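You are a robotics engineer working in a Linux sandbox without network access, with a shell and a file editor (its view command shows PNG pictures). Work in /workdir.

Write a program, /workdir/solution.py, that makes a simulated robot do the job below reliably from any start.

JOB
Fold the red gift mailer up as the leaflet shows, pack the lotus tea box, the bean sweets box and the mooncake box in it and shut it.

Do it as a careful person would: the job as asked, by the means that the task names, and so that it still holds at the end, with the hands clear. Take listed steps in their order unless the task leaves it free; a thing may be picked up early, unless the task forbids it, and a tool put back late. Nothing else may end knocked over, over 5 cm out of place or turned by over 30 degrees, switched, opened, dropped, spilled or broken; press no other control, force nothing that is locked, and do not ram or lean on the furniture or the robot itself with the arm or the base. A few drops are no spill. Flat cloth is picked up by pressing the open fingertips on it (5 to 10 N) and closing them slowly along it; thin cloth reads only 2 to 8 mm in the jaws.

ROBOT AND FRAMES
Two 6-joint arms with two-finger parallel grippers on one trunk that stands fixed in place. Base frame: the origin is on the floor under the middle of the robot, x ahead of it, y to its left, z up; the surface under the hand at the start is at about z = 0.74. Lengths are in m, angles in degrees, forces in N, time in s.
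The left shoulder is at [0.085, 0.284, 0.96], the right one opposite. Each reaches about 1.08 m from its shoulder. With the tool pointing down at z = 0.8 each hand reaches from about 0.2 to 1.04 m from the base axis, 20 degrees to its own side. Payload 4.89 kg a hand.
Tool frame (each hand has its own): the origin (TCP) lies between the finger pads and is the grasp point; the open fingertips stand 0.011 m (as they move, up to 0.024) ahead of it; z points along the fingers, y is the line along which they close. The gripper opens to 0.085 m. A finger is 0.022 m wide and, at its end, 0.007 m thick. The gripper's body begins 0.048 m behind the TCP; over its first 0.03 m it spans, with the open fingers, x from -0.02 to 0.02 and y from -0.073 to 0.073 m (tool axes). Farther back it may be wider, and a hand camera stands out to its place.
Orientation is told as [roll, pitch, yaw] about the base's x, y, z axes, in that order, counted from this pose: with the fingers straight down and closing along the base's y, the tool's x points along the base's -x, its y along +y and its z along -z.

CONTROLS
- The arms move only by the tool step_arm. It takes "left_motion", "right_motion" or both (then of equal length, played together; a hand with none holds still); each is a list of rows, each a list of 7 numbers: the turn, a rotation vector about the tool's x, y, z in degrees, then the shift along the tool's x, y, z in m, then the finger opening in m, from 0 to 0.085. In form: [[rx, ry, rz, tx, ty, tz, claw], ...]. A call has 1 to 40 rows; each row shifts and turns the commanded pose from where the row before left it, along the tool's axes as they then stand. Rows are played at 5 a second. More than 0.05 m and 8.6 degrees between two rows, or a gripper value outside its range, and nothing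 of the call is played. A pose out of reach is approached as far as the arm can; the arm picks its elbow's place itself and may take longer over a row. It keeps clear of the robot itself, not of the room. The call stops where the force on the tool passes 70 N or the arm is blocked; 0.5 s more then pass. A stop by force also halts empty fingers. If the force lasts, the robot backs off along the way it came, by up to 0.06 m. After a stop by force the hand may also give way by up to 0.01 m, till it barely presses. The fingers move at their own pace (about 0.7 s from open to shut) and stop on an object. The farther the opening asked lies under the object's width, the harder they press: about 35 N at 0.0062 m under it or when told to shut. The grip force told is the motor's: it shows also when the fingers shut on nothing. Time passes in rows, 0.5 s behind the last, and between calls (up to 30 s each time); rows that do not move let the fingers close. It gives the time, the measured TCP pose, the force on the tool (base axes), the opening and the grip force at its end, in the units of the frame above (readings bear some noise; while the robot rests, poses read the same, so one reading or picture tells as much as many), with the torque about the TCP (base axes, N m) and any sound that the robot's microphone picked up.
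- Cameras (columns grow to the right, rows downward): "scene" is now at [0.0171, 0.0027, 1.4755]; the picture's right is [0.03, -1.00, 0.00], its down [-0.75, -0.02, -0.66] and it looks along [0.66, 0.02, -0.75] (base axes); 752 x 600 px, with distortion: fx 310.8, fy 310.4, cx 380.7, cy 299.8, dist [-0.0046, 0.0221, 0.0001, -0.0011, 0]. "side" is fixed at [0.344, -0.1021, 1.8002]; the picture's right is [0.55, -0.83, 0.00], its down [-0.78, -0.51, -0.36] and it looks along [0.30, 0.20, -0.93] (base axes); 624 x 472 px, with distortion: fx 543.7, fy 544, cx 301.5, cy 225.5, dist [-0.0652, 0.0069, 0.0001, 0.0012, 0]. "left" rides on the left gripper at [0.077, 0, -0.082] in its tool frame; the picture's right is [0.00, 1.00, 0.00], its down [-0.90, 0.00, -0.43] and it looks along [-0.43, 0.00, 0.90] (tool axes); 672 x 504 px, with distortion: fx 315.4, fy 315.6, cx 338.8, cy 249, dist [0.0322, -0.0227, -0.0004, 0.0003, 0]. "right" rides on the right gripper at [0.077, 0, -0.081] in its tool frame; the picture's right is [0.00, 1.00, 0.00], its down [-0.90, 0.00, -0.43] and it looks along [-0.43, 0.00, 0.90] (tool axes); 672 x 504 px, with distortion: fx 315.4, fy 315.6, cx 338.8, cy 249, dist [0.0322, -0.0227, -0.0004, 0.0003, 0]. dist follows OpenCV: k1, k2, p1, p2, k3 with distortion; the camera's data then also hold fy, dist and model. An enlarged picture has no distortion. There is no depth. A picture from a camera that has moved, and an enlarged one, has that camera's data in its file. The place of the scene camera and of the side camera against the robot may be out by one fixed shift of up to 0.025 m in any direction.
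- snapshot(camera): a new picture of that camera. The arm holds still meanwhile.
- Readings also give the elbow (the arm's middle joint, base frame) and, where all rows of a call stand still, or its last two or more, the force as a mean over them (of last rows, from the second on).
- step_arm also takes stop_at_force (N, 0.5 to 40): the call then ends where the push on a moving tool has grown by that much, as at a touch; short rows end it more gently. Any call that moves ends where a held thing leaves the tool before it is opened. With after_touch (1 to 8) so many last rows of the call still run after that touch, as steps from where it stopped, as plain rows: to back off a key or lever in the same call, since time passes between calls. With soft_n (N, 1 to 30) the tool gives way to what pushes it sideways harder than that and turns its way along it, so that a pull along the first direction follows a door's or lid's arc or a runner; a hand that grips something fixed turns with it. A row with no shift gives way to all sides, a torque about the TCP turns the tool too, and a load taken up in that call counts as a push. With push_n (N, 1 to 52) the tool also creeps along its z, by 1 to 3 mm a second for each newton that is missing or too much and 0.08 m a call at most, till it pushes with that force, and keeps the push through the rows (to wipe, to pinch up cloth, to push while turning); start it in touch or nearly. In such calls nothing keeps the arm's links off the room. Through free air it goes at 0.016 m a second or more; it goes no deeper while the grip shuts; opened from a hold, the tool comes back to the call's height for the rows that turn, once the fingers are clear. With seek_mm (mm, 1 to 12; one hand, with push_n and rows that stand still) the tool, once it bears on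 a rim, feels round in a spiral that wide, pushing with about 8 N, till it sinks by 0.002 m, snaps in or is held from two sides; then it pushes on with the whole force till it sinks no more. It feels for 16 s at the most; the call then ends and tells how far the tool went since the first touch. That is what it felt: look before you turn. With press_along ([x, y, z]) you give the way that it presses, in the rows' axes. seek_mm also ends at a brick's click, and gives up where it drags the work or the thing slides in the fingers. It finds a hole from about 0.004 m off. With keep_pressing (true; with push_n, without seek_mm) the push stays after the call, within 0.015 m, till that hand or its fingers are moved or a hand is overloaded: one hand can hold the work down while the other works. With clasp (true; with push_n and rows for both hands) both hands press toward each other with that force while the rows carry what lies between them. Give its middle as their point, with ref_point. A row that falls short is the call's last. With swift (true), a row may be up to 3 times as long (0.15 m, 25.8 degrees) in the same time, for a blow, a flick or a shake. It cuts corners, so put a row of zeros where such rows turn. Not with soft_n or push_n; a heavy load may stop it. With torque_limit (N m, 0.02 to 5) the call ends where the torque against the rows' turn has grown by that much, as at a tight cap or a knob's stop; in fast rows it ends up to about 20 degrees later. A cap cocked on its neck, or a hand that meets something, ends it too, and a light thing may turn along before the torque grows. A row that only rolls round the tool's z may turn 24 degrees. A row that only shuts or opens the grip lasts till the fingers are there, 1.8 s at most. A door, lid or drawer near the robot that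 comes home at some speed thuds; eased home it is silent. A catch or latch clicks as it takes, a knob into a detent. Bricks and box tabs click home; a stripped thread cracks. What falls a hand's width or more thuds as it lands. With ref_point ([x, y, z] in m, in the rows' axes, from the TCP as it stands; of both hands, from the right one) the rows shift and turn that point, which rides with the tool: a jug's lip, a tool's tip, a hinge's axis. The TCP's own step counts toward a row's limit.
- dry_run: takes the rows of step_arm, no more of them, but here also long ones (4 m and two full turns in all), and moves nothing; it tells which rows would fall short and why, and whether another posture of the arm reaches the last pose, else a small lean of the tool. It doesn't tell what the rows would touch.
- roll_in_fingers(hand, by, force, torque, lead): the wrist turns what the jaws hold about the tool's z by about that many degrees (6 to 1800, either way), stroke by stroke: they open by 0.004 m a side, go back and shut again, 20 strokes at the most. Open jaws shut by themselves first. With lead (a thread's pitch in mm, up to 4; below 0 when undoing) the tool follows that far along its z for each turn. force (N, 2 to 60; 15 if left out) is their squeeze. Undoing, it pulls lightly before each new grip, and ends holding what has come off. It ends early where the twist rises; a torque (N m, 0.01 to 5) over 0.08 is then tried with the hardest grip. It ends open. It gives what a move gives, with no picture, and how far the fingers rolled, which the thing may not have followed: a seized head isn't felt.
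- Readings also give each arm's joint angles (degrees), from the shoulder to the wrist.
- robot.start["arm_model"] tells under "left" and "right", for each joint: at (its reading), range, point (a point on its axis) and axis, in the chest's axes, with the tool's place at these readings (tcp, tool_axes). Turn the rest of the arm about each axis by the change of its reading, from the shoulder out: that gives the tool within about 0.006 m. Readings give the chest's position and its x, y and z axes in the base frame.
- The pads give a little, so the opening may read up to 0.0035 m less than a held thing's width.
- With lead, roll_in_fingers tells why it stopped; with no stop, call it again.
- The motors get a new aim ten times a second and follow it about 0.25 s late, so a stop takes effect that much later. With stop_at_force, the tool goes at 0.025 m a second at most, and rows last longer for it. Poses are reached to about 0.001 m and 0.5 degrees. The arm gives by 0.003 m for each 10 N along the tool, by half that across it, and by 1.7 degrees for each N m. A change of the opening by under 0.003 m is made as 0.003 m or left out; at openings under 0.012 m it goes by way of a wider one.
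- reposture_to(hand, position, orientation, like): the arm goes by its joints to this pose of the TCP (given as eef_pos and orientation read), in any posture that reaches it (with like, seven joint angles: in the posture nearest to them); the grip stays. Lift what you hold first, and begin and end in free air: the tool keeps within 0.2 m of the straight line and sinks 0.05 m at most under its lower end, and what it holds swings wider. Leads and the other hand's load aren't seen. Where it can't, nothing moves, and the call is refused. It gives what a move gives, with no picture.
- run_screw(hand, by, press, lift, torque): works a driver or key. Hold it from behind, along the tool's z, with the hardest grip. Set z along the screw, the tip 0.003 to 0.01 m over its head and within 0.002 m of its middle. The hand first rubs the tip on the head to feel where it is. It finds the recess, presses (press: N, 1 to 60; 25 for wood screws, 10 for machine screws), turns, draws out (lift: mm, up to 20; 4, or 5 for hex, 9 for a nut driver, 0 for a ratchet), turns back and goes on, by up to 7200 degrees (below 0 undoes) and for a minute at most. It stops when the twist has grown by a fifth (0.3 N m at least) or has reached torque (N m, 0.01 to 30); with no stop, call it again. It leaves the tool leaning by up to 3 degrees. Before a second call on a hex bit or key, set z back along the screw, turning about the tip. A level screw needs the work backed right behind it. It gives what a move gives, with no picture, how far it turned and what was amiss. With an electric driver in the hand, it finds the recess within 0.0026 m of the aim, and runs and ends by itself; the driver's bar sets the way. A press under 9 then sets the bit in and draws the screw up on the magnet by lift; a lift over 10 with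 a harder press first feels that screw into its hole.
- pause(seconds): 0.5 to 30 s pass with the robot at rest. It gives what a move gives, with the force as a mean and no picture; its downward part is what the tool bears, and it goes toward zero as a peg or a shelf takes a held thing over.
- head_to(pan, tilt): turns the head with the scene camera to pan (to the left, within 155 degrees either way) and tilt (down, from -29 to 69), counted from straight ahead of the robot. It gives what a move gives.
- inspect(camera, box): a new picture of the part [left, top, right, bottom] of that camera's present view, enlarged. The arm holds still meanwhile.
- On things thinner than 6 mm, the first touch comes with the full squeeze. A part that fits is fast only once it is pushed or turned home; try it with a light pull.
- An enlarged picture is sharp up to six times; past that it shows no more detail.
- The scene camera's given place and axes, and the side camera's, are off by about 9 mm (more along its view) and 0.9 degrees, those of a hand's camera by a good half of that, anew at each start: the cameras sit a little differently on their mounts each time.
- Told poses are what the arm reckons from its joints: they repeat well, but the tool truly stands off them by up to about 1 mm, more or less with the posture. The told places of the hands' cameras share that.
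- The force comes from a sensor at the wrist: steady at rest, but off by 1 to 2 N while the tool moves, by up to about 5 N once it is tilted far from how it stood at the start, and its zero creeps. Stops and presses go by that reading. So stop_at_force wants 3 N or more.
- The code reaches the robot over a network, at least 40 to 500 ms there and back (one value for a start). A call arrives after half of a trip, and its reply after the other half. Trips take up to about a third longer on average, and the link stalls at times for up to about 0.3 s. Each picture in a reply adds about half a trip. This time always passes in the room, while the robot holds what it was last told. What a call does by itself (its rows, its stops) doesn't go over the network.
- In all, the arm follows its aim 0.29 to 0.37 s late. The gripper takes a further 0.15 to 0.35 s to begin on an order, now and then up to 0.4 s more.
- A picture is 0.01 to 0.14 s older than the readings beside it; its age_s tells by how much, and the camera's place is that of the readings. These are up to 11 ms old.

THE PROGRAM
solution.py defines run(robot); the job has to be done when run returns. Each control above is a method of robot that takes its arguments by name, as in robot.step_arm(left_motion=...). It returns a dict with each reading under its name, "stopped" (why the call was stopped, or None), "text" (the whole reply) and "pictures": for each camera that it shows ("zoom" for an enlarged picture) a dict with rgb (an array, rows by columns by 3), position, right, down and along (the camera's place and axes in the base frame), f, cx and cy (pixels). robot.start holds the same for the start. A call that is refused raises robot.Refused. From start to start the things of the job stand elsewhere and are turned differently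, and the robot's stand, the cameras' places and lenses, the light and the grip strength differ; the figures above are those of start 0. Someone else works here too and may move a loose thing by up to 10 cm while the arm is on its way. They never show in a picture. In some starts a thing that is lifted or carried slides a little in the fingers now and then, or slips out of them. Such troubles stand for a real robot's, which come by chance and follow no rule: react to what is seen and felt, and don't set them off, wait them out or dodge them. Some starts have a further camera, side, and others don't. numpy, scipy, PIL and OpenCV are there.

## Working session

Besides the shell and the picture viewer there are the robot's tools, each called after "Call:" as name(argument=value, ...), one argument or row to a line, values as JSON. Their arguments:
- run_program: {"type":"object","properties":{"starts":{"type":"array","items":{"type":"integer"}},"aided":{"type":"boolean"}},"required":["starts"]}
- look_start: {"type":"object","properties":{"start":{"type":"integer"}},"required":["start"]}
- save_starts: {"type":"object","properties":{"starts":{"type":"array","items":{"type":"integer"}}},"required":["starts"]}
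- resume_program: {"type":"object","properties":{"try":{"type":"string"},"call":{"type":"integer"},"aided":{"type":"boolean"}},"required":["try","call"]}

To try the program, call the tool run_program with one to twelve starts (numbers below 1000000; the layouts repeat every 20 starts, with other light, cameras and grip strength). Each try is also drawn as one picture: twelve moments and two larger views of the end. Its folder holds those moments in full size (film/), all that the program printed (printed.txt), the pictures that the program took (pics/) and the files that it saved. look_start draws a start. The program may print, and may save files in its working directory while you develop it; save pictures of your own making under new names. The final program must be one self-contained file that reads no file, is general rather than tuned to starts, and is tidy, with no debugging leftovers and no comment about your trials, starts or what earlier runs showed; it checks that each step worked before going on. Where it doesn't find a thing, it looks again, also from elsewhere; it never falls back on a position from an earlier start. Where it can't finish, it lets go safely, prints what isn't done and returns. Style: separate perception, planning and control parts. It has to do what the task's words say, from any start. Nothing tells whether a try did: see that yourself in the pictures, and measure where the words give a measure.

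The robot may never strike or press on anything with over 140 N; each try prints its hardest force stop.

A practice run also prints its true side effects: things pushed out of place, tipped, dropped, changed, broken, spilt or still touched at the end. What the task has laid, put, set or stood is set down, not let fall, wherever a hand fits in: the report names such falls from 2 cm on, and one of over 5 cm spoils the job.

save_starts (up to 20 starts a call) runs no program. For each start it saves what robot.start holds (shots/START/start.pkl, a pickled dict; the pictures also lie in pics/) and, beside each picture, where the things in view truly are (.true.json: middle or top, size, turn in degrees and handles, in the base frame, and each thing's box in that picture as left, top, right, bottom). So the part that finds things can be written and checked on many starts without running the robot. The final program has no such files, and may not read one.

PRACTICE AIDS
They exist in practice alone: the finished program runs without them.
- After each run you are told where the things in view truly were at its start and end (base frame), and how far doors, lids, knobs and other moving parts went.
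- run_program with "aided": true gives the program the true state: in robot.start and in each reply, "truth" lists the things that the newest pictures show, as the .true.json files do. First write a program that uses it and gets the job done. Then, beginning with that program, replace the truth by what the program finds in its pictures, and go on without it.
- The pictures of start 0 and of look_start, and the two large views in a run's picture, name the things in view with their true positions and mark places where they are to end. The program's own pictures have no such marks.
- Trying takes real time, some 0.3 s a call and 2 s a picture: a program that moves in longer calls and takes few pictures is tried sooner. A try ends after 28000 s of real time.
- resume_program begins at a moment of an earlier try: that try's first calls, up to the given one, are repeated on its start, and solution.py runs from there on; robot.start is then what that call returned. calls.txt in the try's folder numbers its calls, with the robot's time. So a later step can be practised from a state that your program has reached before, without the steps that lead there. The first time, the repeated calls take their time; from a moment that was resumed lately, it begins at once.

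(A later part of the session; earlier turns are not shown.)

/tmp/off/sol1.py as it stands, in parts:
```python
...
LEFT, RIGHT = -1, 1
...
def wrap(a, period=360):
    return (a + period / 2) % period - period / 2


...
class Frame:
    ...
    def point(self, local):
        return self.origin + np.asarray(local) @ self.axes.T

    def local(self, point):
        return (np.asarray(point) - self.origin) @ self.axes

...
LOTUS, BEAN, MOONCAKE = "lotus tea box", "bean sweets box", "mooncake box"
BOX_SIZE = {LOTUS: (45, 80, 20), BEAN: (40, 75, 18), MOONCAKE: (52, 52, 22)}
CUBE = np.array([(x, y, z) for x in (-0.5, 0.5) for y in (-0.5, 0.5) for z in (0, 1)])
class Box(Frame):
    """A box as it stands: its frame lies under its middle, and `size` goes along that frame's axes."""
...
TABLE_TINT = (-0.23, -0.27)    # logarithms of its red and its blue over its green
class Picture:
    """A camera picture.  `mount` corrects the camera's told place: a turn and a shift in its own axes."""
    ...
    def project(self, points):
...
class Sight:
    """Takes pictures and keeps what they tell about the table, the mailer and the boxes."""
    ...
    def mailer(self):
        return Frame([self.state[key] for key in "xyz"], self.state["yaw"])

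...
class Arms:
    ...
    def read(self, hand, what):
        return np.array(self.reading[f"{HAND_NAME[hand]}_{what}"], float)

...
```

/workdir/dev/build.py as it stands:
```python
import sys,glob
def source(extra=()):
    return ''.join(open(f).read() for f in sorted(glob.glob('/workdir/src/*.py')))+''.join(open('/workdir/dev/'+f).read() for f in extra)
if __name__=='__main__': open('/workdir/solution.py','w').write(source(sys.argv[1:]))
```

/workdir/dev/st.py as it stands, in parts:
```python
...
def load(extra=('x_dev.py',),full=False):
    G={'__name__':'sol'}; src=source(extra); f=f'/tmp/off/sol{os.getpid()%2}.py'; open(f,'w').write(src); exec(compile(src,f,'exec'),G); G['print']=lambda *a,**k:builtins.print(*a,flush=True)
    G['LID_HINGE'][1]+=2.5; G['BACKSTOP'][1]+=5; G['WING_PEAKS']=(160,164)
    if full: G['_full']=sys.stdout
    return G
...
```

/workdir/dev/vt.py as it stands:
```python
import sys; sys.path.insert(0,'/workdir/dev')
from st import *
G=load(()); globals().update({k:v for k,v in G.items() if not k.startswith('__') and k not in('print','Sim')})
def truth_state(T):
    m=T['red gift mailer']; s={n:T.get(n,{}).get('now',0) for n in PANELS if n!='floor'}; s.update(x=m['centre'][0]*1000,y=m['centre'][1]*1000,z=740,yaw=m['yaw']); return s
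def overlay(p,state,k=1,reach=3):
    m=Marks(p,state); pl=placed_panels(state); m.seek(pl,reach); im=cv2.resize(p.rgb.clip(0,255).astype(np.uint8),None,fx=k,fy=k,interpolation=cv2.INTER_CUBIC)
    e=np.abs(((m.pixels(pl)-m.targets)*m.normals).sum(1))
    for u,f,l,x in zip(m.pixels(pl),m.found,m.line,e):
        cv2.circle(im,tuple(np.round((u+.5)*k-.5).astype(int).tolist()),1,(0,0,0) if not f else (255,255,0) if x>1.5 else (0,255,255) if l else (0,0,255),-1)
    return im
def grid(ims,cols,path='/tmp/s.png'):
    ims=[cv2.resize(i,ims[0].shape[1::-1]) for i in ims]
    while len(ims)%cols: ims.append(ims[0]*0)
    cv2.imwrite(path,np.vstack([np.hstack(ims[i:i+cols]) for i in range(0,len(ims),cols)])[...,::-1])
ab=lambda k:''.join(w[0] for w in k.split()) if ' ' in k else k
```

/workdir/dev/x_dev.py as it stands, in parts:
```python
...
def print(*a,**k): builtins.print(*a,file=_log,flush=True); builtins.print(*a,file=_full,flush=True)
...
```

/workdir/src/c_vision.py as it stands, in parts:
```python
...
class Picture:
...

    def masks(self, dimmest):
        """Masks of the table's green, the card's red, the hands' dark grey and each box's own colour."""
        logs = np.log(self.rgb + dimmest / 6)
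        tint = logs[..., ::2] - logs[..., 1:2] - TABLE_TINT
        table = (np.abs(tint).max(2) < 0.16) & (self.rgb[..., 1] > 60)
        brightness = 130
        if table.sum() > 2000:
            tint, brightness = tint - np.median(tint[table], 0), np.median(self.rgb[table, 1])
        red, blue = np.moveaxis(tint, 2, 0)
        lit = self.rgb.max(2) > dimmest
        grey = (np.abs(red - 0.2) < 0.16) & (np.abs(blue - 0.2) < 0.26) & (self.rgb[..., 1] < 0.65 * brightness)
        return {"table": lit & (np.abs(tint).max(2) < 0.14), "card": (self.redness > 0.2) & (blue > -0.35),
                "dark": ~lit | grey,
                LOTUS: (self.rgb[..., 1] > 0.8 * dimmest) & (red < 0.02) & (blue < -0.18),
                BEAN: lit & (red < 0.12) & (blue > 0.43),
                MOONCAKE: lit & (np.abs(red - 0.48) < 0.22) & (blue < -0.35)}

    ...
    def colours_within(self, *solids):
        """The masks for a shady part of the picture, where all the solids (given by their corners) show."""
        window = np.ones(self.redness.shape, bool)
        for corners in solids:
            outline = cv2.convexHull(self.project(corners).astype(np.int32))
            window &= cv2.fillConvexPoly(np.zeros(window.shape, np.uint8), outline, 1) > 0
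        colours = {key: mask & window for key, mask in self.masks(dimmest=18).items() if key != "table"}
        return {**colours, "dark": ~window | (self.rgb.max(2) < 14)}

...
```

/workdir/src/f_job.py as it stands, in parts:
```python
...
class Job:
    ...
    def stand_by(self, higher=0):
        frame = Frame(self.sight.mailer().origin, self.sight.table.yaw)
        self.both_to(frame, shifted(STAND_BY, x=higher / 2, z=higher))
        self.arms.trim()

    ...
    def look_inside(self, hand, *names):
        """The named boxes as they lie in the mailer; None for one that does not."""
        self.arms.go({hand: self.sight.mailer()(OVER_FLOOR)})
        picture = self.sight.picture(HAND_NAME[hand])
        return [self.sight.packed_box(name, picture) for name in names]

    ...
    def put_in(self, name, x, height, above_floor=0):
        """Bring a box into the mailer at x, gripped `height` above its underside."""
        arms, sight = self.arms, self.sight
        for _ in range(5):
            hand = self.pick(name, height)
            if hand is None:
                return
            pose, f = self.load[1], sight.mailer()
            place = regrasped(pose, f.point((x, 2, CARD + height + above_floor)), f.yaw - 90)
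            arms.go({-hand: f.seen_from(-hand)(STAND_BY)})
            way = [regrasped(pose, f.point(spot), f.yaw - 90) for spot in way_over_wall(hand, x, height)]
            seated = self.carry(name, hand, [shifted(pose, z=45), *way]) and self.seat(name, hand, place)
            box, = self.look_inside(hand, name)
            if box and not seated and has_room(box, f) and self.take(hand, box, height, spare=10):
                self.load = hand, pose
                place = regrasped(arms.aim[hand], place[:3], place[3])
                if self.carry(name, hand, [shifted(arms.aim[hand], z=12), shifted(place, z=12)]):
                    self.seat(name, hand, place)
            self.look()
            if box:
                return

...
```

```bash
cd /workdir; sed -n 290,550p src/f_job.py; cat dev/x_dev.py
```

```text
            if reach > OUTER_FACE - 2.5:
                break
            start = pose_at((x - width / 2 - FIST - 3.5, y, CARD + 5), -90)
            end = pose_at((OUTER_FACE - width - fist, y, CARD + 5), -90)
            arms.go({side: f([shifted(start, z=70), shifted(start, z=28)])})
            if self.lower(side, f(start)) < 5:
                arms.go({side: f(end)}, step=6)
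                fist -= 2
            arms.go({side: [shifted(arms.aim[side], *f.axes @ (-3, 0, rise)) for rise in (0, 60)]})
        self.look()
        return box is not None

    def pack_between(self, name):
        """Lower the last box into the slot between the others, as far as the fingers go."""
        self.stand_by()
        right, left = self.look_inside(LEFT, LOTUS, BEAN)
        f = self.sight.mailer()
        if not (right and left):
            return False
        slot = f.local(right.corners())[:, 0].min(), f.local(left.corners())[:, 0].max()
        self.stand_by()
        self.put_in(name, np.clip(np.mean(slot), -20, 20), 11, above_floor=10.5)
        packed = all(self.look_inside(LEFT, *BOX_SIZE))
        self.look()
        return packed

    # -- folding

    def drag_to(self, goal, within):
        """Drag the card with two fingertips till it lies at the goal, `within` so much along its y."""
        arms, sight = self.arms, self.sight
        for _ in range(12):
            x, y, _ = goal.local(sight.mailer().origin)
            if abs(x) < 15 and abs(y) < within and abs(wrap(sight.mailer().yaw - goal.yaw)) < 2.5:
                return
            place = next_place(sight.mailer(), sight.table, goal)
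            paths = drag_stroke(sight.mailer(), sight.table, place)
            arms.go({hand: [shifted(path[0], z=z) for z in (100, 25, 3)] for hand, path in paths.items()})
            arms.press({hand: path[0] for hand, path in paths.items()}, 11)
            arms.go({hand: [shifted(pose, z=arms.aim[hand][2] - path[0][2]) for pose in path[1:]]
                     for hand, path in paths.items()}, step=15)
            arms.go({hand: [shifted(arms.aim[hand], z=z) for z in (15, 100)] for hand in paths})
            sight.expect_at(place)
            self.look()
        raise Trouble("the card does not follow the fingers")

    def raise_back_wall(self):
        self.drag_to(edge_place(self.sight.table), 3)
        arms, f = self.arms, self.sight.mailer()
        hold, aside = pressing(-30, 12, 180, (-15, -15)), pressing(-150, -26, 180, (-28, 0), 34)
        arms.go({LEFT: f([levering(120), levering(12)]),
                 RIGHT: f([shifted(under_lid(10, 110), z=120), under_lid(10, 110)])})
        arms.go({LEFT: f(levering(-6))}, step=6)
        arms.go({RIGHT: f(under_lid(10))}, step=20)
        arms.go({LEFT: f([levering(z) for z in (-2, 2, 25)] + [shifted(hold, z=z) for z in (30, 12, 3)])})
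        arms.press({LEFT: f(hold)}, 18)
        arms.go({RIGHT: f([under_lid(a) for a in (*steps(10, 80, 9), *steps(80, 36, 11))])})
        arms.go({LEFT: f([shifted(hold, z=20), shifted(aside, z=20), shifted(aside, z=3)])})
        arms.press({LEFT: f(aside)}, 18)
        arms.go({RIGHT: f([under_lid(a) for a in steps(36, 146, 9)])})
        arms.wait(4)
        arms.go({RIGHT: f([under_lid(a) for a in steps(146, 70, 10)] + [under_lid(70, 190)])})
        arms.go({LEFT: f(shifted(aside, z=40))})
        self.look({"back wall": 72})
        return self.sight.angle("back wall") > 60

    def raise_front_wall(self):
        self.drag_to(edge_place(self.sight.table), 4)
        arms, f = self.arms, self.sight.mailer()
        hold, start, end = pressing(28, 12, -90, (35, 0)), under_front_wall(-22, 56), under_front_wall(70)
        arms.go({LEFT: f([shifted(start, y=-42, z=120), shifted(start, y=-42, z=40), shifted(start, y=-14), start]),
                 RIGHT: f([shifted(hold, x=60, y=-20, z=150), shifted(hold, z=30), shifted(hold, z=3)])})
        arms.press({RIGHT: f(hold)}, 18)
        for first, last in ((-22, 20), (20, 60), (60, 140)):
            arms.go({LEFT: f([under_front_wall(a, blend(a, (-22, 56), (60, 50))) for a in steps(first, last, 8)])})
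        arms.wait(4)
        arms.go({LEFT: f([under_front_wall(a) for a in steps(140, 70, 10)] + [shifted(end, z=60)])})
        arms.go({LEFT: f(shifted(end, x=-60, z=90)), RIGHT: f([shifted(hold, z=30), shifted(hold, x=40, z=100)])})
        self.look({"front wall": 76})
        return self.sight.angle("front wall") > 60

    def fold_ears(self, side):
        arms, sight = self.arms, self.sight
        self.drag_to(work_place(sight.table), 15)
        f, hold = sight.mailer().seen_from(side), pressing(-25, 0, 180, (-28, -3))
        ears = {end: f"{HAND_NAME[side]} {wall} ear" for end, wall in ((-1, "front"), (1, "back"))}
        arms.go({-side: f([shifted(hold, x=-40, y=-20, z=110), shifted(hold, z=30), shifted(hold, z=3)]),
                 side: f(pose_at((190, -100, 130), -90, (45, 0)))})
        arms.press({-side: f(hold)}, 18)
        for end, ear in ears.items():
            if sight.angle(ear) > 68:
                continue
            push = partial(behind_ear, end, sight.angle(PANELS[ear].parent))
            arms.go({side: f([shifted(push(-28), x=60, z=70), push(-28)])})
            arms.go({side: f([push(a) for a in steps(-28, 146, 12)])})
            arms.wait(3)
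            arms.go({side: f([push(a) for a in steps(146, 62, 17)]
                             + [shifted(push(62), x=25, y=end * 8, z=25), shifted(push(62), x=80, z=80)])})
        arms.go({-side: f([shifted(hold, z=30), shifted(hold, x=-40, y=-20, z=110)])})
        self.look(dict.fromkeys(ears.values(), 83))
        return all(sight.angle(ear) > 68 for ear in ears.values())

    def stand_walls_upright(self, side):
        """Press both ears of one side down, which rights the front and the back wall."""
        arms, f = self.arms, self.sight.mailer().seen_from(side)
        leans = np.array([90 - self.sight.angle(wall) for wall in ("front wall", "back wall")])
        arms.go({side: f([shifted(on_ears(leans), x=20, z=70), shifted(on_ears(leans), z=8)])})
        arms.press({side: f(on_ears(leans))}, 10)
        depth = f(on_ears(leans))[2] - arms.aim[side][2]
        for share in (0.8, 0.6, 0.42, 0.27):      # not quite upright, or they would bar the side wall's way
            arms.go({side: f(shifted(on_ears(leans * share), z=-depth))}, step=5)

    def roll_side(self, side):
        arms, sight = self.arms, self.sight
        f, pinch = sight.mailer().seen_from(side), pinching_far_side()
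        outer, top, inner, *ears = (f"{HAND_NAME[side]} {part}" for part in
                                    ("outer wall", "wall top", "inner wall", "front ear", "back ear"))
        ready = with_gap(pinch, 30)
        way_in = [shifted(ready, y=-40, z=110), shifted(ready, y=-24, z=60), ready]
        if not sight.fixed:
            self.stand_walls_upright(side)
        arms.go({-side: f(way_in)})
        arms.go({-side: f(pinch)})
        if inner in sight.fixed:
            self.raise_sprung_side(side)
        else:
            self.raise_side(side)
        sight.lock({top: 88, inner: 92, **dict.fromkeys(ears, 90)})
        clicks = arms.clicks
        self.latch_side(side)
        arms.go({side: f(shifted(ON_SIDE, x=30, y=-30, z=70)), -side: f(way_in[::-1])})
        self.look({outer: 90, "front wall": 87, "back wall": 86})
        if sight.angle(outer) < 80 or (arms.clicks == clicks and self.failures < 2):
            return False
        sight.lock({outer: 90})
        return True

    def raise_side(self, side):
        """Tilt the mailer to get a finger under the side wall, lift the wall and roll it over the ears."""
        arms, f, start = self.arms, self.sight.mailer().seen_from(side), under_side(8)
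        arms.go({side: [shifted(arms.aim[side], z=25), *f([shifted(start, x=34, z=z) for z in (90, 25)])]})
        arms.go({side: f(shifted(start, x=32)), -side: f([pinching_far_side(3), pinching_far_side(6)])}, step=8)
        arms.go({side: f(start)}, step=15)
        arms.go({side: f([under_side(a) for a in (14, 20, 26, 32)]),
                 -side: f([pinching_far_side(tilt) for tilt in (4, 2, 0, 0)])})
        for first, last in ((32, 60), (60, 90)):
            arms.go({side: f([under_side(a) for a in steps(first, last, 6)])})
        for first, last in ((105, 120), (120, 150), (150, 180), (180, 200), (200, 220)):
            arms.go({side: f([over_side(a) for a in steps(first, last, 10)])})
            if abs(arms.force(side)[2]) > 25:
                raise Trouble("the inner wall is caught")

    def raise_sprung_side(self, side):
        f, start = self.sight.mailer().seen_from(side), outside_wall(35, 50, 85)
        self.arms.go({side: f([shifted(start, x=60, z=80), shifted(start, x=45, z=10), start])})
        self.arms.go({side: f([outside_wall(a, 50, 85) for a in steps(35, 90, 8)])})
        for lean, gap in ((35, 70), (20, 58), (8, 54)):
            self.arms.go({side: f(outside_wall(90, lean, gap))}, step=10)

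    def latch_side(self, side):
        """Close the jaws on the double wall and press it down, till its tabs click into the floor."""
        arms, f, clicks = self.arms, self.sight.mailer().seen_from(side), self.arms.clicks
        for lean in (15, 20, 24, 20):
            for share, gap in ((0.5, 52), (1, 29 + lean), (1, 20 + lean), (0.65, 25), (0.25, 17), (0, 8)):
                arms.go({side: f(astride_side(share * lean, gap))}, step=8)
            closed = arms.pose(side)[6] < 12.5
            if closed:
                arms.grip(-side, 13)         # lets the ears settle under the wall
                for gap, depth in ((14, 32), (14, 46), (5, 46), (13, 47), (13, 54), (5, 54), (14, 55)):
                    arms.go({side: f([astride_side(0, gap, depth)] * 2)}, step=8)
                break
        free = pose_at((HALF_WIDTH, 0, 30), -90, gap=64)
        arms.go({side: f([free, shifted(free, z=65)])}, step=25)
        for force in (15, 24, 33) if closed else ():
            arms.go({side: f([shifted(ON_SIDE, z=z) for z in (29, 4)])})
            arms.press({side: f(ON_SIDE)}, force)
            arms.go({side: f(shifted(ON_SIDE, z=29))})
            if arms.clicks >= clicks + 2:
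                break

    def hold_front_wall(self, hand):
        """Pinch the front wall, and return the path on which the hand lets go of it."""
        f = self.sight.mailer().seen_from(-hand)
        pinch = pose_at((28, -HALF_DEPTH, 40), 180, (-30, 0))
        ready = with_gap(pinch, 22)
        way_in = [shifted(ready, x=-110, y=-15, z=105), shifted(ready, x=-26, z=45), ready]
        self.arms.go({hand: f(way_in)})
        self.arms.go({hand: f([pinch] * 4 + [shifted(pinch, z=-3)])})
        return f([ready] + way_in[::-1])

    def fold_wing(self, side):
        arms, f, wing = self.arms, self.sight.mailer().seen_from(side), f"{HAND_NAME[side]} lid wing"
        peak = WING_PEAKS[self.sight.angle(wing) > 60]
        away, start = self.hold_front_wall(-side), behind_wing(-25)
        arms.go({side: f([pose_at((200, -20, 150), 0, (45, 0)), shifted(start, x=70, z=30),
                          shifted(start, x=35, z=15), start])})
        for first, last in ((-25, 30), (30, 90), (90, 125), (125, peak)):
            arms.go({side: f([behind_wing(a) for a in steps(first, last, 8)])})
        arms.wait(4)
        arms.go({side: f([behind_wing(a) for a in steps(peak, 75, 10)]
                         + [shifted(behind_wing(75), x=50, z=30), pose_at((180, -40, 170), 0, (40, 0), 44)])})
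        arms.go({-side: away})
        self.look({wing: 90, "lid": self.sight.angle("lid")})
        return self.sight.angle(wing) > 86

    def crease_tuck(self):
        arms, f = self.arms, self.sight.mailer()
        away = self.hold_front_wall(LEFT)
        arms.go({RIGHT: f([pose_at((150, -20, 270), 0, (25, 0), 40), holding_tuck(0, 40, 60), holding_tuck(0, 40)])})
        arms.go({RIGHT: f(holding_tuck(0))})
        arms.go({RIGHT: f([holding_tuck(a) for a in steps(0, 84, 6)])})
        arms.wait(2)
        arms.go({RIGHT: f([holding_tuck(a) for a in steps(84, 46, 7)] + [holding_tuck(46, 30)] * 3
                          + [holding_tuck(46, 30, 50), pose_at((170, -60, 240), -45, (25, 0), 60)])})
        arms.go({LEFT: away})
        self.look({"tuck flap": 45, "lid": self.sight.angle("lid")})
        return self.sight.angle("tuck flap") > 30

    def shut_lid(self):
        arms, sight, f = self.arms, self.sight, self.sight.mailer()
        start, rest = sight.angle("back wall") + sight.angle("lid") - 90, sight.angle("tuck flap")
        start, touch = min(start, 60), on_tuck(min(start, 60), rest)
        arms.go({RIGHT: f([pose_at((150, -30, max(touch[2] + 60, 200)), -30, (12, 0), 46), shifted(touch, y=10, z=60),
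                           shifted(touch, z=6)]),
                 LEFT: f([pose_at((-200, -20, 140), 150, (-42, 0)), shifted(BACKSTOP, x=-190, y=25, z=70),
                          shifted(BACKSTOP, y=20)])})
        for first, last in ((0, 0.22), (0.22, 0.44), (0.44, 0.66), (0.66, 0.84), (0.84, 1)):
            shares = steps(first, last, 0.022)
            angles = [(blend(u, (0, start), (1, 69)), blend(u, (0, rest), (0.2, 70), (0.35, 100), (0.65, 112)))
                      for u in shares]
            arms.go({RIGHT: f([on_tuck(lid, tuck) for lid, tuck in angles]),
                     LEFT: f([shifted(BACKSTOP, y=blend(u, (0.14, 20), (0.29, 0))) for u in shares])}, step=8)
            if np.linalg.norm(arms.force(RIGHT)) > 16:
                raise Trouble("the lid is caught")
        for lid, gap in ((72, 52), (75, 58), (78, 64)):
            arms.go({RIGHT: f(on_lid(lid, gap))})
        for first, last in ((78, 84), (84, 90), (90, 95)):
            arms.go({RIGHT: f([on_lid(a, 64) for a in steps(first, last, 2)])}, step=8)
        arms.wait(6)
        arms.go({RIGHT: f([on_lid(a, 64) for a in steps(95, 78, 4)] + [shifted(on_lid(78, 64), x=20, z=60)]),
                 LEFT: f([shifted(BACKSTOP, y=14, z=5)])}, step=10)
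        arms.go({LEFT: f([shifted(BACKSTOP, x=-60, y=24, z=70), shifted(BACKSTOP, x=-170, z=110)])})
        arms.wait(5)
        self.look({"lid": 90, "tuck flap": 90})
        return sight.angle("lid") > 84


def run(robot):
    job = Job(robot)
    try:
        job.work()
    except (Trouble, robot.Refused) as trouble:
        print(f"Stopped: {trouble}")
        job.let_go()
    if job.to_do:
        print("Not done: " + ", ".join(what for what, _ in job.to_do))
    else:
        print("The mailer is folded, packed and shut.")


# ---- development only
import os, builtins, time, pickle
try: SID=int(os.getcwd().split('start')[-1].split('_')[0])
except Exception: SID=0
_log=open('log.txt','w'); _full=open('full.txt','w')
def print(*a,**k): builtins.print(*a,file=_log,flush=True); builtins.print(*a,file=_full,flush=True)
ab=lambda k:''.join(w[0] for w in k.split()) if ' ' in k else k
class Spy:
    def __init__(s,robot):
        s.r=robot; s.sim=type(robot).__name__ in('Sim','Kin'); s.old={}; s.old2={}; s.start=robot.start; s.Refused=robot.Refused; s.T={}; s.n=0; s.notes=[]; s.all=[]; s.last=robot.start; s.note(robot.start); s.job=None; s.pics=[]; s.fmax=0
    def note(s,r):
        for t in r.get('truth') or []: s.T[t['name'].replace('red gift mailer ','')]=t
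        s.seen=[t['name'].replace('red gift mailer ','') for t in r.get('truth') or []]
        if 'left_eef_pos' in r:
            s.last=r
            if s.n:
                s.notes=[l[:200] for l in r['text'].split('\n') if not l.startswith(('t:','left_','right_','chest','head pan')) and 'joints allow' not in l and 'picture' not in l]; s.all+=s.notes
                s.fmax=max(s.fmax,*[np.linalg.norm(r[h+'_wrist_force']) for h in('left','right')])
        return r
    def __getattr__(s,k):
        f=getattr(s.r,k)
        def g(**a):
            s.n+=1; r=s.note(f(**a))
            if k=='snapshot': s.pics=(s.pics+[(a['camera'],r['pictures'].get(a['camera']))])[-2:]
            if k in('step_arm','pause') and s.job: builtins.print(s.line(),*s.notes,file=_full,flush=True)
            return r
        return g
    def frame(s):
        m=s.T.get('red gift mailer'); return Frame((m['centre'][0]*1000,m['centre'][1]*1000,740),m['yaw']) if m else s.job.sight.mailer()
    def angles(s): return {k:t['now'] for k,t in s.T.items() if 'now' in t}
    def changed(s,old):
        ch={k:round(v) for k,v in s.angles().items() if abs(v-old.get(k,0))>1.5}; old.update(ch); return ' '.join(f'{ab(k)}{v}' for k,v in ch.items())
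    def where(s):
        F=s.frame(); m=s.T.get('red gift mailer',{}); return f"@{F.origin[0]:.0f},{F.origin[1]:.0f},{F.yaw:.0f}"+(f" tilt{m['tilt']:.0f}" if m.get('tilt') else '')
    def line(s):
        F=s.frame(); o=[]; a=s.job.arms; keep=a.reading; a.reading=s.last
        for h in (LEFT,RIGHT):
            t=F.local(a.pose(h)[:3])
            if t[2]<160 or np.hypot(*t[:2])<150: o.append(f"{'LR'[h>0]} {t[0]:.0f},{t[1]:.0f},{t[2]:.1f} F"+','.join(f'{x:.0f}' for x in a.force(h)@F.axes)+(f" w{a.pose(h)[6]:.0f}" if a.pose(h)[6]>1.5 else ''))
        a.reading=keep; return f"#{s.n} t{s.last['t']:.0f} "+' | '.join(o)+' '+s.where()+' '+s.changed(s.old)
    def box(s,name):
        t=s.T[name]; return Box(t['centre'][0]*1000,t['centre'][1]*1000,740,t['yaw'],BOX_SIZE[name])
    def boxes(s):
        F=s.frame(); return ' '.join(f"{n[0]}:{F.local(s.box(n).origin)[0]:.0f},{F.local(s.box(n).origin)[1]:.0f},{s.T[n]['centre'][2]*1000-740:.0f},{wrap(s.box(n).yaw-F.yaw,90):.0f}" for n in BOX_SIZE if n in s.T)
class TruthSight(Sight):
    def sync(s):
        F=s.robot.frame(); s.state.update(s.robot.angles(),x=F.origin[0],y=F.origin[1],yaw=F.yaw); s.table=Frame((s.robot.r.edge*1000,0,740),-90); return True
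    def picture(s,camera): s.robot.snapshot(camera=camera)
    def glance(s): return s.sync()
    def calibrate(s,p): return s.sync()
    def look(s,e): s.robot.snapshot(camera='left'); return s.sync()
    def find_box(s,name,p):
        b=s.boxes[name]=s.robot.box(name); b.origin[2]+=CARD*s.inside(b); return b
SUP=[0]; _fm=fit_mailer
def fit_mailer(*a):
    SUP[0]=_fm(*a); return SUP[0]
def devjob(robot):
    global bare
    s=Spy(robot); J=s.job=Job(s); V=J.sight
    if s.sim: V=J.sight=TruthSight(s); bare=lambda *a:True
    else:
        look,fb,cal=V.look,V.find_box,V.calibrate
        def dump(tag,**k): pickle.dump(dict(pics=dict(s.pics),truth=dict(s.T),seen=s.seen,mounts=V.mounts,**k),open(f'{tag}_{s.n:03d}.pkl','wb'))
        def lk(e):
            st=dict(V.state); fx=set(V.fixed); r=look(e); dump('look',state=st,fixed=fx,expected=e); F=s.frame(); A=s.angles(); er=(V.mailer().origin-F.origin)[:2]; ey=wrap(V.state['yaw']-F.yaw)
            bad=[k for k in PANELS if k in s.seen and k not in V.fixed and abs(V.state[k]-A[k])>4]
            t=f"  look {r} {SUP[0]:.2f} {er.round(1)} {ey:.1f} "+' '.join(f"{ab(k)}{V.state[k]:.0f}"+(f"({A[k]:.0f})" if k in s.seen else '') for k in dict.fromkeys([*e,*bad]))
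            print(t) if not r or np.hypot(*er)>2.5 or abs(ey)>1.5 or bad or not s.T else builtins.print(t,file=_full); return r
        def fbx(n,p):
            b=fb(n,p); dump('box',name=n,state=dict(V.state)); er=(b.origin-s.box(n).origin)[:2] if b and n in s.T else None
            t=f'  box {n[:4]} '+(f'{b.origin.round()} {b.yaw:.0f} {b.size} err {er if er is None else er.round(1)}' if b else 'none')
            print(t) if not b or er is not None and np.hypot(*er)>4 else builtins.print(t,file=_full); return b
        pb=V.packed_box
        def pbx(n,p):
            b=pb(n,p); dump('box',name=n,state=dict(V.state)); er=(b.origin-s.box(n).origin)[:2] if b and n in s.T else None
            t=f'  packed {n[:4]} '+(f'{V.mailer().local(b.origin).round()} {b.size} err {er if er is None else er.round(1)}' if b else 'none')
            print(t) if not b or er is not None and np.hypot(*er)>4 else builtins.print(t,file=_full); return b
        V.packed_box=pbx
        def cl(p):
            r=cal(p); print('  calib',r,(V.mailer().origin-s.frame().origin).round(1),'edge',V.table.origin[0].round(1),round(V.table.yaw,1)); return r
        V.look,V.find_box,V.calibrate=lk,fbx,cl
    def logged(what,f):
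        def g():
            r='X'; builtins.print('--',what,file=_full)
            try: r=f(); return r
            finally:
                notes=dict.fromkeys(' '.join(s.all).split(' ')) if s.sim else dict.fromkeys(n[:110] for n in s.all if 'click' not in n)
                print(f"#{s.n} t{s.last['t']:.0f} {what.split(' the ')[1][:14]}: {r} F{s.fmax:.0f}",s.where(),s.changed(s.old2),s.boxes() if 'box' in what or 'shut' in what else '',*notes); s.all=[]; s.fmax=0
        return g
    J.to_do=[(w,logged(w,f)) for w,f in J.to_do]; return J
def run(robot):
    J=devjob(robot)
    try: tune(J); J.work()
    except (Trouble,robot.Refused) as e: print('STOP',e); J.let_go()
    print('left to do',len(J.to_do)); J.arms.wait(20); print('end',J.robot.angles().get('lid'),J.robot.angles().get('tuck flap'))
def tune(J): pass
```

```bash
cd /workdir; cat /tmp/b4.py; echo ------; cat /tmp/b3.py; echo -----; cat /tmp/a2.py; python3 /tmp/b3.py 025_start36/box_292 025_start29/box_305
```

```text
import sys; sys.path.insert(0,'/workdir/dev')
from vt import *
R=[]; ims=[]; seenpic=set(); rng=np.random.default_rng(0); K=[float(a) for a in sys.argv[2:]] or [1]
for f in sorted(glob.glob(sys.argv[1]+'/box_*.pkl')):
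    D=pickle.load(open(f,'rb')); T=D['truth']
    if 'red gift mailer' not in T: continue
    st=D.get('state') or truth_state(T)
    if st['front wall']<60: continue
    M=D.get('mounts') or (pickle.load(open(os.path.dirname(f)+'/mounts.pkl','rb')) if os.path.exists(os.path.dirname(f)+'/mounts.pkl') else {'left':np.array([-0.3,0.2,0.3,-2.7,1.0,-0.9]),'right':np.array([0.4,-0.5,0.8,3.5,0.2,0.4])})
    c=list(D['pics'])[-1]; d=D['pics'][c]; V=Sight(None); V.state=st; F=V.mailer(); e=F.local(np.array(d['position'])*1000)
    if c=='scene' or abs(e[0])>25 or not -110<e[1]<-60 or e[2]>230: continue
    key=(f[:-12],c,*[round(T[n]['centre'][i]*300) for n in BOX_SIZE if n in T for i in (0,1)])
    if key in seenpic: continue
    seenpic.add(key)
    for k in K:
        p=Picture(c,{**d,'rgb':(d['rgb']*k+rng.normal(0,3*(k!=1),d['rgb'].shape)).clip(0,255)},M[c]); o=[]; im=p.rgb.clip(0,255).astype(np.uint8).copy(); bad=0
        for n in BOX_SIZE:
            b=V.packed_box(n,p); t=T.get(n); tin=t and abs(F.local(np.array(t['centre'])*1000)[:2]).max()<75
            if b: cv2.polylines(im,[cv2.convexHull(p.project(b.corners()).astype(np.int32))],True,(255,0,255))
            if b and tin: er=F.local(b.origin)-F.local(np.array(t['centre'])*1000); o.append(f"{n[0]} {er[0]:.1f},{er[1]:.1f},{wrap(b.yaw-t['yaw'],90):.0f}{'' if b.lies_flat() else ' EDGE'}"); bad|=np.hypot(*er[:2])>3
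            elif b or tin: o.append(n[0]+(' EXTRA' if b else ' MISSED')); bad=1
        print(f[14:-4],k,*o,sep=' | ')
        if bad: ims.append(im[100:360,170:510])
if ims: grid(ims[:12],4)
------
import sys; sys.path.insert(0,'/workdir/dev')
from vt import *
ims=[]; ms=[]
for f in sys.argv[1:]:
    D=pickle.load(open(sorted(glob.glob(f'/workdir/runs/{f}*.pkl'))[0],'rb')); c=list(D['pics'])[-1]; p=Picture(c,D['pics'][c],D['mounts'][c]); V=Sight(None); V.state=D['state']
    C=p.colours_within(*(V.mailer().point(CUBE*size+(0,0,z)) for size,z in (((166,108,30),CARD),((166,104,0),HEIGHT+CARD))))
    im=p.rgb.clip(0,255).astype(np.uint8); m=np.full_like(im,255)
    for k,col in (('card',(200,0,0)),('dark',(60,60,60)),(LOTUS,(0,130,0)),(BEAN,(0,0,255)),(MOONCAKE,(255,200,0))): m[C[k]]=col
    ims+=[im[150:340,190:490],m[150:340,190:490]]
grid(ims,4)
-----
import sys; sys.path.insert(0,'/workdir/dev')
from st import *
G=load(full=len(sys.argv)>4); S=restore(sys.argv[1]+'_'+sys.argv[2]); play(G,S,int(sys.argv[2]),int(sys.argv[3]),sys.argv[1]+'_')
```

View /tmp/s.png

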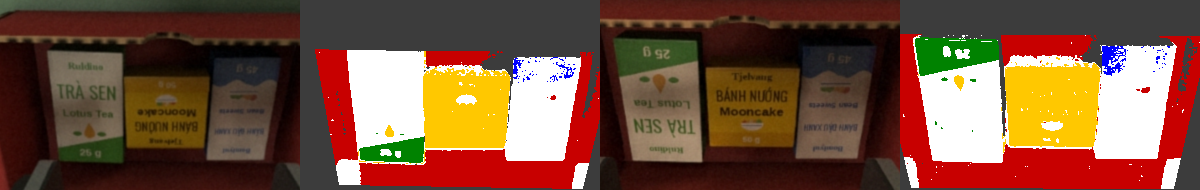

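```bash
cd /workdir; cat > /tmp/b5.py <<'E'
import sys; sys.path.insert(0,'/workdir/dev')
from vt import *
# stats of tints on bean top, lotus top, per inside picture
seenpic=set()
for f in sorted(glob.glob(sys.argv[1]+'/box_*.pkl')):
    D=pickle.load(open(f,'rb')); T=D['truth']
    if 'red gift mailer' not in T or 'state' not in D: continue
    st=D['state']
    if st['front wall']<60: continue
    c=list(D['pics'])[-1]; d=D['pics'][c]; V=Sight(None); V.state=st; F=V.mailer(); e=F.local(np.array(d['position'])*1000)
    if c=='scene' or abs(e[0])>25 or not -110<e[1]<-60 or e[2]>230: continue
    if not all(n in T and abs(F.local(np.array(T[n]['centre'])*1000)[:2]).max()<75 for n in BOX_SIZE): continue
    if f[:-12] in seenpic: continue
    seenpic.add(f[:-12])
    p=Picture(c,d,D['mounts'][c]); logs=np.log(p.rgb+3); tint=logs[...,::2]-logs[...,1:2]-TABLE_TINT
    table=(np.abs(tint).max(2)<0.16)&(p.rgb[...,1]>60); off=np.median(tint[table],0) if table.sum()>2000 else np.zeros(2); tint=tint-off
    o=[]
    for n in (BEAN,LOTUS):
        t=T[n]; b=Box(t['centre'][0]*1000,t['centre'][1]*1000,743,t['yaw'],BOX_SIZE[n])
        if abs(wrap(b.yaw-F.yaw,180))>45: b=Box(*b.origin,t['yaw']+90,BOX_SIZE[n])
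        top=b.point(CUBE[1::2]*(np.array(b.size)-(6,6,0)))
        m=cv2.fillConvexPoly(np.zeros(p.redness.shape,np.uint8),cv2.convexHull(p.project(top).astype(np.int32)),1)>0
        r,bl=tint[m].T; dd=bl-r
        hi=dd>np.percentile(dd,85)
        o.append(f"{n[0]} blue-red pct50/75/85/95 {np.percentile(dd,[50,75,85,95]).round(2)} hi r{np.median(r[hi]):.2f} b{np.median(bl[hi]):.2f} g{np.median(p.rgb[m][hi][:,1]):.0f}")
    print(f[14:-12],table.sum(),off.round(2),*o,sep=' | ')
E
python3 /tmp/b5.py '/workdir/runs/02[0-9]_*'
```

```text
Traceback (most recent call last):
  File "/tmp/b5.py", line 9, in <module>
    if st['front wall']<60: continue
       ~~^^^^^^^^^^^^^^
KeyError: 'front wall'
```

```bash
cd /workdir; python3 /tmp/b5.py '/workdir/runs/02[1-5]_*'
```

```text
Traceback (most recent call last):
  File "/tmp/b5.py", line 9, in <module>
    if st['front wall']<60: continue
       ~~^^^^^^^^^^^^^^
KeyError: 'front wall'
```

```bash
cd /workdir; sed -i "s/if st\['front wall'\]<60/if st.get('front wall',0)<60/" /tmp/b5.py; python3 /tmp/b5.py '/workdir/runs/02[1-5]_*'
```

```text
023_start27 | 168829 | [-0.01  0.02] | b blue-red pct50/75/85/95 [-0.18 -0.04  0.28  1.04] hi r-0.24 b0.78 g69 | l blue-red pct50/75/85/95 [-0.24 -0.22 -0.21 -0.19] hi r0.31 b0.12 g112
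025_start21 | 168620 | [ 0.01 -0.02] | b blue-red pct50/75/85/95 [-0.25 -0.13  0.19  0.91] hi r-0.12 b0.75 g55 | l blue-red pct50/75/85/95 [-0.21 -0.19 -0.17 -0.14] hi r0.26 b0.12 g143
025_start26 | 175152 | [ 0.   -0.02] | b blue-red pct50/75/85/95 [-0.15  0.1   0.52  0.63] hi r-0.00 b0.59 g46 | l blue-red pct50/75/85/95 [-0.25 -0.23 -0.22 -0.21] hi r0.32 b0.11 g105
025_start28 | 167145 | [-0.02  0.  ] | b blue-red pct50/75/85/95 [-0.24 -0.13  0.18  0.9 ] hi r-0.11 b0.76 g48 | l blue-red pct50/75/85/95 [-0.22 -0.16 -0.15 -0.15] hi r0.29 b0.14 g161
025_start29 | 154810 | [ 0.1  -0.07] | b blue-red pct50/75/85/95 [-0.23 -0.01  0.26  0.37] hi r0.12 b0.46 g31 | l blue-red pct50/75/85/95 [-0.21 -0.18 -0.17 -0.16] hi r0.28 b0.12 g134
025_start30 | 171587 | [ 0.05 -0.05] | b blue-red pct50/75/85/95 [-0.28 -0.16  0.12  0.86] hi r-0.09 b0.75 g48 | l blue-red pct50/75/85/95 [-0.2  -0.15 -0.14 -0.14] hi r0.27 b0.14 g166
025_start33 | 163098 | [-0.01  0.  ] | b blue-red pct50/75/85/95 [-0.21  0.02  0.31  0.39] hi r0.10 b0.46 g38 | l blue-red pct50/75/85/95 [-0.22 -0.18 -0.17 -0.16] hi r0.29 b0.13 g145
025_start34 | 170236 | [-0.08  0.06] | b blue-red pct50/75/85/95 [-0.26 -0.14  0.12  0.89] hi r-0.10 b0.75 g46 | l blue-red pct50/75/85/95 [-0.2  -0.18 -0.17 -0.16] hi r0.28 b0.12 g157
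025_start36 | 180519 | [ 0.03 -0.03] | b blue-red pct50/75/85/95 [-0.23 -0.02  0.27  0.33] hi r0.13 b0.45 g35 | l blue-red pct50/75/85/95 [-0.25 -0.19 -0.18 -0.17] hi r0.30 b0.13 g111
025_start37 | 95314 | [0.02 0.04] | b blue-red pct50/75/85/95 [-0.17 -0.04  0.39  0.99] hi r-0.21 b0.75 g81 | l blue-red pct50/75/85/95 [-0.25 -0.21 -0.2  -0.19] hi r0.30 b0.11 g151
025_start44 | 153354 | [ 0.04 -0.06] | b blue-red pct50/75/85/95 [-0.15  0.06  0.49  0.57] hi r0.01 b0.57 g42 | l blue-red pct50/75/85/95 [-0.25 -0.22 -0.21 -0.2 ] hi r0.32 b0.11 g105
025_start72 | 118996 | [ 0.06 -0.1 ] | b blue-red pct50/75/85/95 [-0.2   0.02  0.36  0.52] hi r0.07 b0.53 g29 | l blue-red pct50/75/85/95 [-0.2  -0.17 -0.16 -0.15] hi r0.28 b0.12 g125
```

```bash
cd /workdir; python3 - <<'E'
p='src/c_vision.py'; s=open(p).read()
s=s.replace('''    def masks(self, dimmest):
        """Masks of the table's green, the card's red, the hands' dark grey and each box's own colour."""''','''    def masks(self, dimmest, glow=0.0):
        """Masks of the table's green, the card's red, the hands' dark grey and each box's own colour.

        `glow` allows for the red light that the card casts.
        """''')
s=s.replace("BEAN: lit & (red < 0.12) & (blue > 0.43),","BEAN: lit & (red < 0.12 + glow) & (blue > 0.43 - glow),")
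s=s.replace("self.masks(dimmest=18).items()","self.masks(dimmest=18, glow=0.11).items()")
open(p,'w').write(s)
E
sed -i "s/if st\['front wall'\]<60/if st.get('front wall',0)<60/" /tmp/b4.py
time python3 /tmp/b4.py '/workdir/runs/02[135]_*' 1 0.6 > /tmp/b4.out; wc -l /tmp/b4.out; grep -c "MISSED\|EXTRA\|EDGE" /tmp/b4.out; grep "MISSED\|EXTRA\|EDGE" /tmp/b4.out; grep "start36/box_29\|start29/box_305" /tmp/b4.out
```

```text
132 /tmp/b4.out
0
025_start29/box_305 | 1.0 | l -0.3,0.1,-0 | b -1.1,-0.9,1 | m -1.1,1.6,1
025_start29/box_305 | 0.6 | l 0.2,0.0,-0 | b -1.4,-1.0,1 | m -0.9,3.7,2
025_start36/box_292 | 1.0 | l 0.1,1.1,-0 | b -0.0,-0.4,-0 | m -0.8,1.1,2
025_start36/box_292 | 0.6 | l 0.2,0.7,0 | b -0.3,-0.2,-0 | m -0.9,0.4,1
real	0m52.067s
user	0m44.912s
sys	0m0.959s
```

```bash
cd /workdir; python3 - <<'E'
p='src/f_job.py'; s=open(p).read()
s=s.replace('''            box, = self.look_inside(hand, name)
            if box and not seated and has_room''','''            if not seated:
                self.stand_by()
            box, = self.look_inside(hand, name)
            if box and not seated and has_room''')
s=s.replace('''        self.stand_by()
        right, left = self.look_inside(LEFT, LOTUS, BEAN)
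''','''        viewer = RIGHT if self.failures % 2 else LEFT
        self.stand_by()
        right, left = self.look_inside(viewer, LOTUS, BEAN)
''')
s=s.replace("packed = all(self.look_inside(LEFT, *BOX_SIZE))","packed = all(self.look_inside(viewer, *BOX_SIZE))")
open(p,'w').write(s)
E
time python3 /tmp/a2.py L15 6 11 2>&1 | cut -c1-200 | tail -20
```

```text
                       ~~~~~~^^
  File "/tmp/off/sol1.py", line 1064, in work
    if self.to_do[0][1]():
       ~~~~~~~~~~~~~~~~^^
  File "/tmp/off/sol1.py", line 1667, in g
    try: r=f(); return r
           ~^^
  File "/tmp/off/sol1.py", line 1313, in pack_at_side
    self.put_in(name, side * (44.5 - width / 2), 5)
    ~~~~~~~~~~~^^^^^^^^^^^^^^^^^^^^^^^^^^^^^^^^^^^^
  File "/tmp/off/sol1.py", line 1286, in put_in
    box, = self.look_inside(hand, name)
           ~~~~~~~~~~~~~~~~^^^^^^^^^^^^
  File "/tmp/off/sol1.py", line 1135, in look_inside
    return [self.sight.packed_box(name, picture) for name in names]
            ~~~~~~~~~~~~~~~~~~~~~^^^^^^^^^^^^^^^
  File "/tmp/off/sol1.py", line 685, in packed_box
    fit = fit_box(picture, picture.colours_within(room, opening), name, self.state["z"] + CARD)
                           ^^^^^^^^^^^^^^^^^^^^^^
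AttributeError: 'NoneType' object has no attribute 'colours_within'
real	0m14.417s
user	0m13.339s
sys	0m0.093s
```

```bash
cd /workdir; cat dev/st.py; grep -n "held\|box" dev/sim.py | cut -c1-220 | head -50
```

```text
"""run stages on the stand-in; states are cached by name"""
import sys,os,time,builtins,copy,traceback; sys.path.insert(0,'/workdir/dev')
from sim import *
from build import source
os.makedirs('/tmp/off',exist_ok=True); os.chdir('/tmp/off')
ED=dict(zip([1,5,8,14,10,13,15,16,18,2,4,6,7,9,11,0,12,19,3,17],[.33]*4+[.38]*5+[.43]*6+[.48]*3+[.53]*2))
def load(extra=('x_dev.py',),full=False):
    G={'__name__':'sol'}; src=source(extra); f=f'/tmp/off/sol{os.getpid()%2}.py'; open(f,'w').write(src); exec(compile(src,f,'exec'),G); G['print']=lambda *a,**k:builtins.print(*a,flush=True)
    G['LID_HINGE'][1]+=2.5; G['BACKSTOP'][1]+=5; G['WING_PEAKS']=(160,164)
    if full: G['_full']=sys.stdout
    return G
FAR={'lotus tea box':(.62,-.45,0),'bean sweets box':(.62,.42,0),'mooncake box':(.74,.42,0)}
def new(edge=.415,y=0,yaw=-90,back=.027,**kw):
    kw.setdefault('boxes',FAR); S=Sim(18,pose=(edge+back,y,yaw),edge=edge,**kw); S.film=0.2; return S
def save(S,n): pickle.dump((S.edge,S.d.qpos.copy(),S.d.ctrl.copy(),S.d.mocap_pos.copy(),S.d.mocap_quat.copy(),S.cr.rest,S.cr.peak,S.cmd,S.aim,S.q,S.locked),open(f'/tmp/off/{n}.pkl','wb'))
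def restore(n,**kw):
    e,q,c,mp,mq,r,p,cmd,aim,Q,lk=pickle.load(open(f'/tmp/off/{n}.pkl','rb')); S=new(e,**kw)
    S.d.qpos[:]=q; S.d.qvel[:]=0; S.d.ctrl[:]=c; S.d.mocap_pos[:]=mp; S.d.mocap_quat[:]=mq; S.cr.rest=r; S.cr.peak=p; S.cmd=cmd; S.aim=aim; S.q=Q; S.locked=lk
    S.tick(0.05); S.start={**S.start,**S.read()}; S.frames=[]; return S
def play(G,S,first=0,last=15,name=None):
    J=G['devjob'](S); J.sight.sync(); todo=J.to_do; J.robot.old2=J.robot.angles(); J.robot.old=J.robot.angles()
    if first: J.overview=[0]; [J.sight.find_box(n,0) for n in BOX]
    if S.locked: J.sight.fixed={'x'}
    for i in range(first,last):
        J.to_do=[todo[i]]; J.work()
        if J.to_do: break
        if name: save(S,f'{name}{i+1}')
    return J
def sheet(S,times=None,n=6,cols=3,**kw):
    kw.setdefault('size',(420,340)); kw.setdefault('scale',800); kw.setdefault('az',200); kw.setdefault('el',25); kw.setdefault('centre',(S.edge+.04,0,.82)); S.sheet('/tmp/s.png',times=times,n=n,cols=cols,**kw)
25:BOX={'lotus tea box':(.045,.08,.02),'bean sweets box':(.04,.075,.018),'mooncake box':(.052,.052,.022)}
60:    <geom {c} name="{h}_palm" type="box" size="0.02 0.036 0.012" pos="0 0 -0.072"/>
61:    <geom {c} name="{h}_body" type="box" size="0.03 0.042 0.016" pos="0 0 -0.096"/>
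63:    <geom {c} name="{h}_cam" type="box" size="0.021 0.021 0.014" pos="0.082 0 -0.092" euler="0 -25.5 0"/>
64:    <geom {c} name="{h}_brk" type="box" size="0.03 0.012 0.004" pos="0.06 0 -0.115"/>'''
68:        <geom {c} name="{h}_link{s}" type="box" size="0.0195 0.005 0.033" pos="0 {s*.0185} 0.022" euler="{-s*a0} 0 0"/>
70:        <geom {c} name="{h}_pad{s}" type="box" size="0.011 0.0035 0.01875" pos="0 {-s*.0042} 0.02575" friction="0.7"/>
73:        <geom {c} name="{h}_drv{s}" type="box" size="0.01 0.02 0.006" pos="0 {s*.016} -0.002"/>
74:        <geom {c} name="{h}_cpl{s}" type="box" size="0.009 0.006 0.028" pos="0 {s*.0345} 0.02" euler="{-s*7} 0 0"/></body>'''
86:    def __init__(s,start=18,pose=None,angles=None,edge=None,boxes=None,crease=Crease,mu=0.33,seed=0,noise=0.0003,lag=0.15,arms=True):
108:            t=Tr[n] if boxes is None else dict(centre=(*boxes[n][:2],.74+z[2]/2),yaw=boxes[n][2]); X+=f'<body name="{n}" pos="{sp(t["centre"])}" euler="0 0 {t["yaw"]}"><freejoint/><geom name="{n}" type="box" size="{s
122:        <asset>{meshes}</asset><worldbody><geom name="table" type="box" size="0.4 0.7 0.0125" pos="{s.edge+0.4} 0 0.7275" friction="{mu}"/><geom name="platform" type="box" size="0.1 0.5 0.02" pos="0.06 0 0.78" contyp
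252:    def inspect(s,camera,box): s.tick(0.3); return s.read()
```

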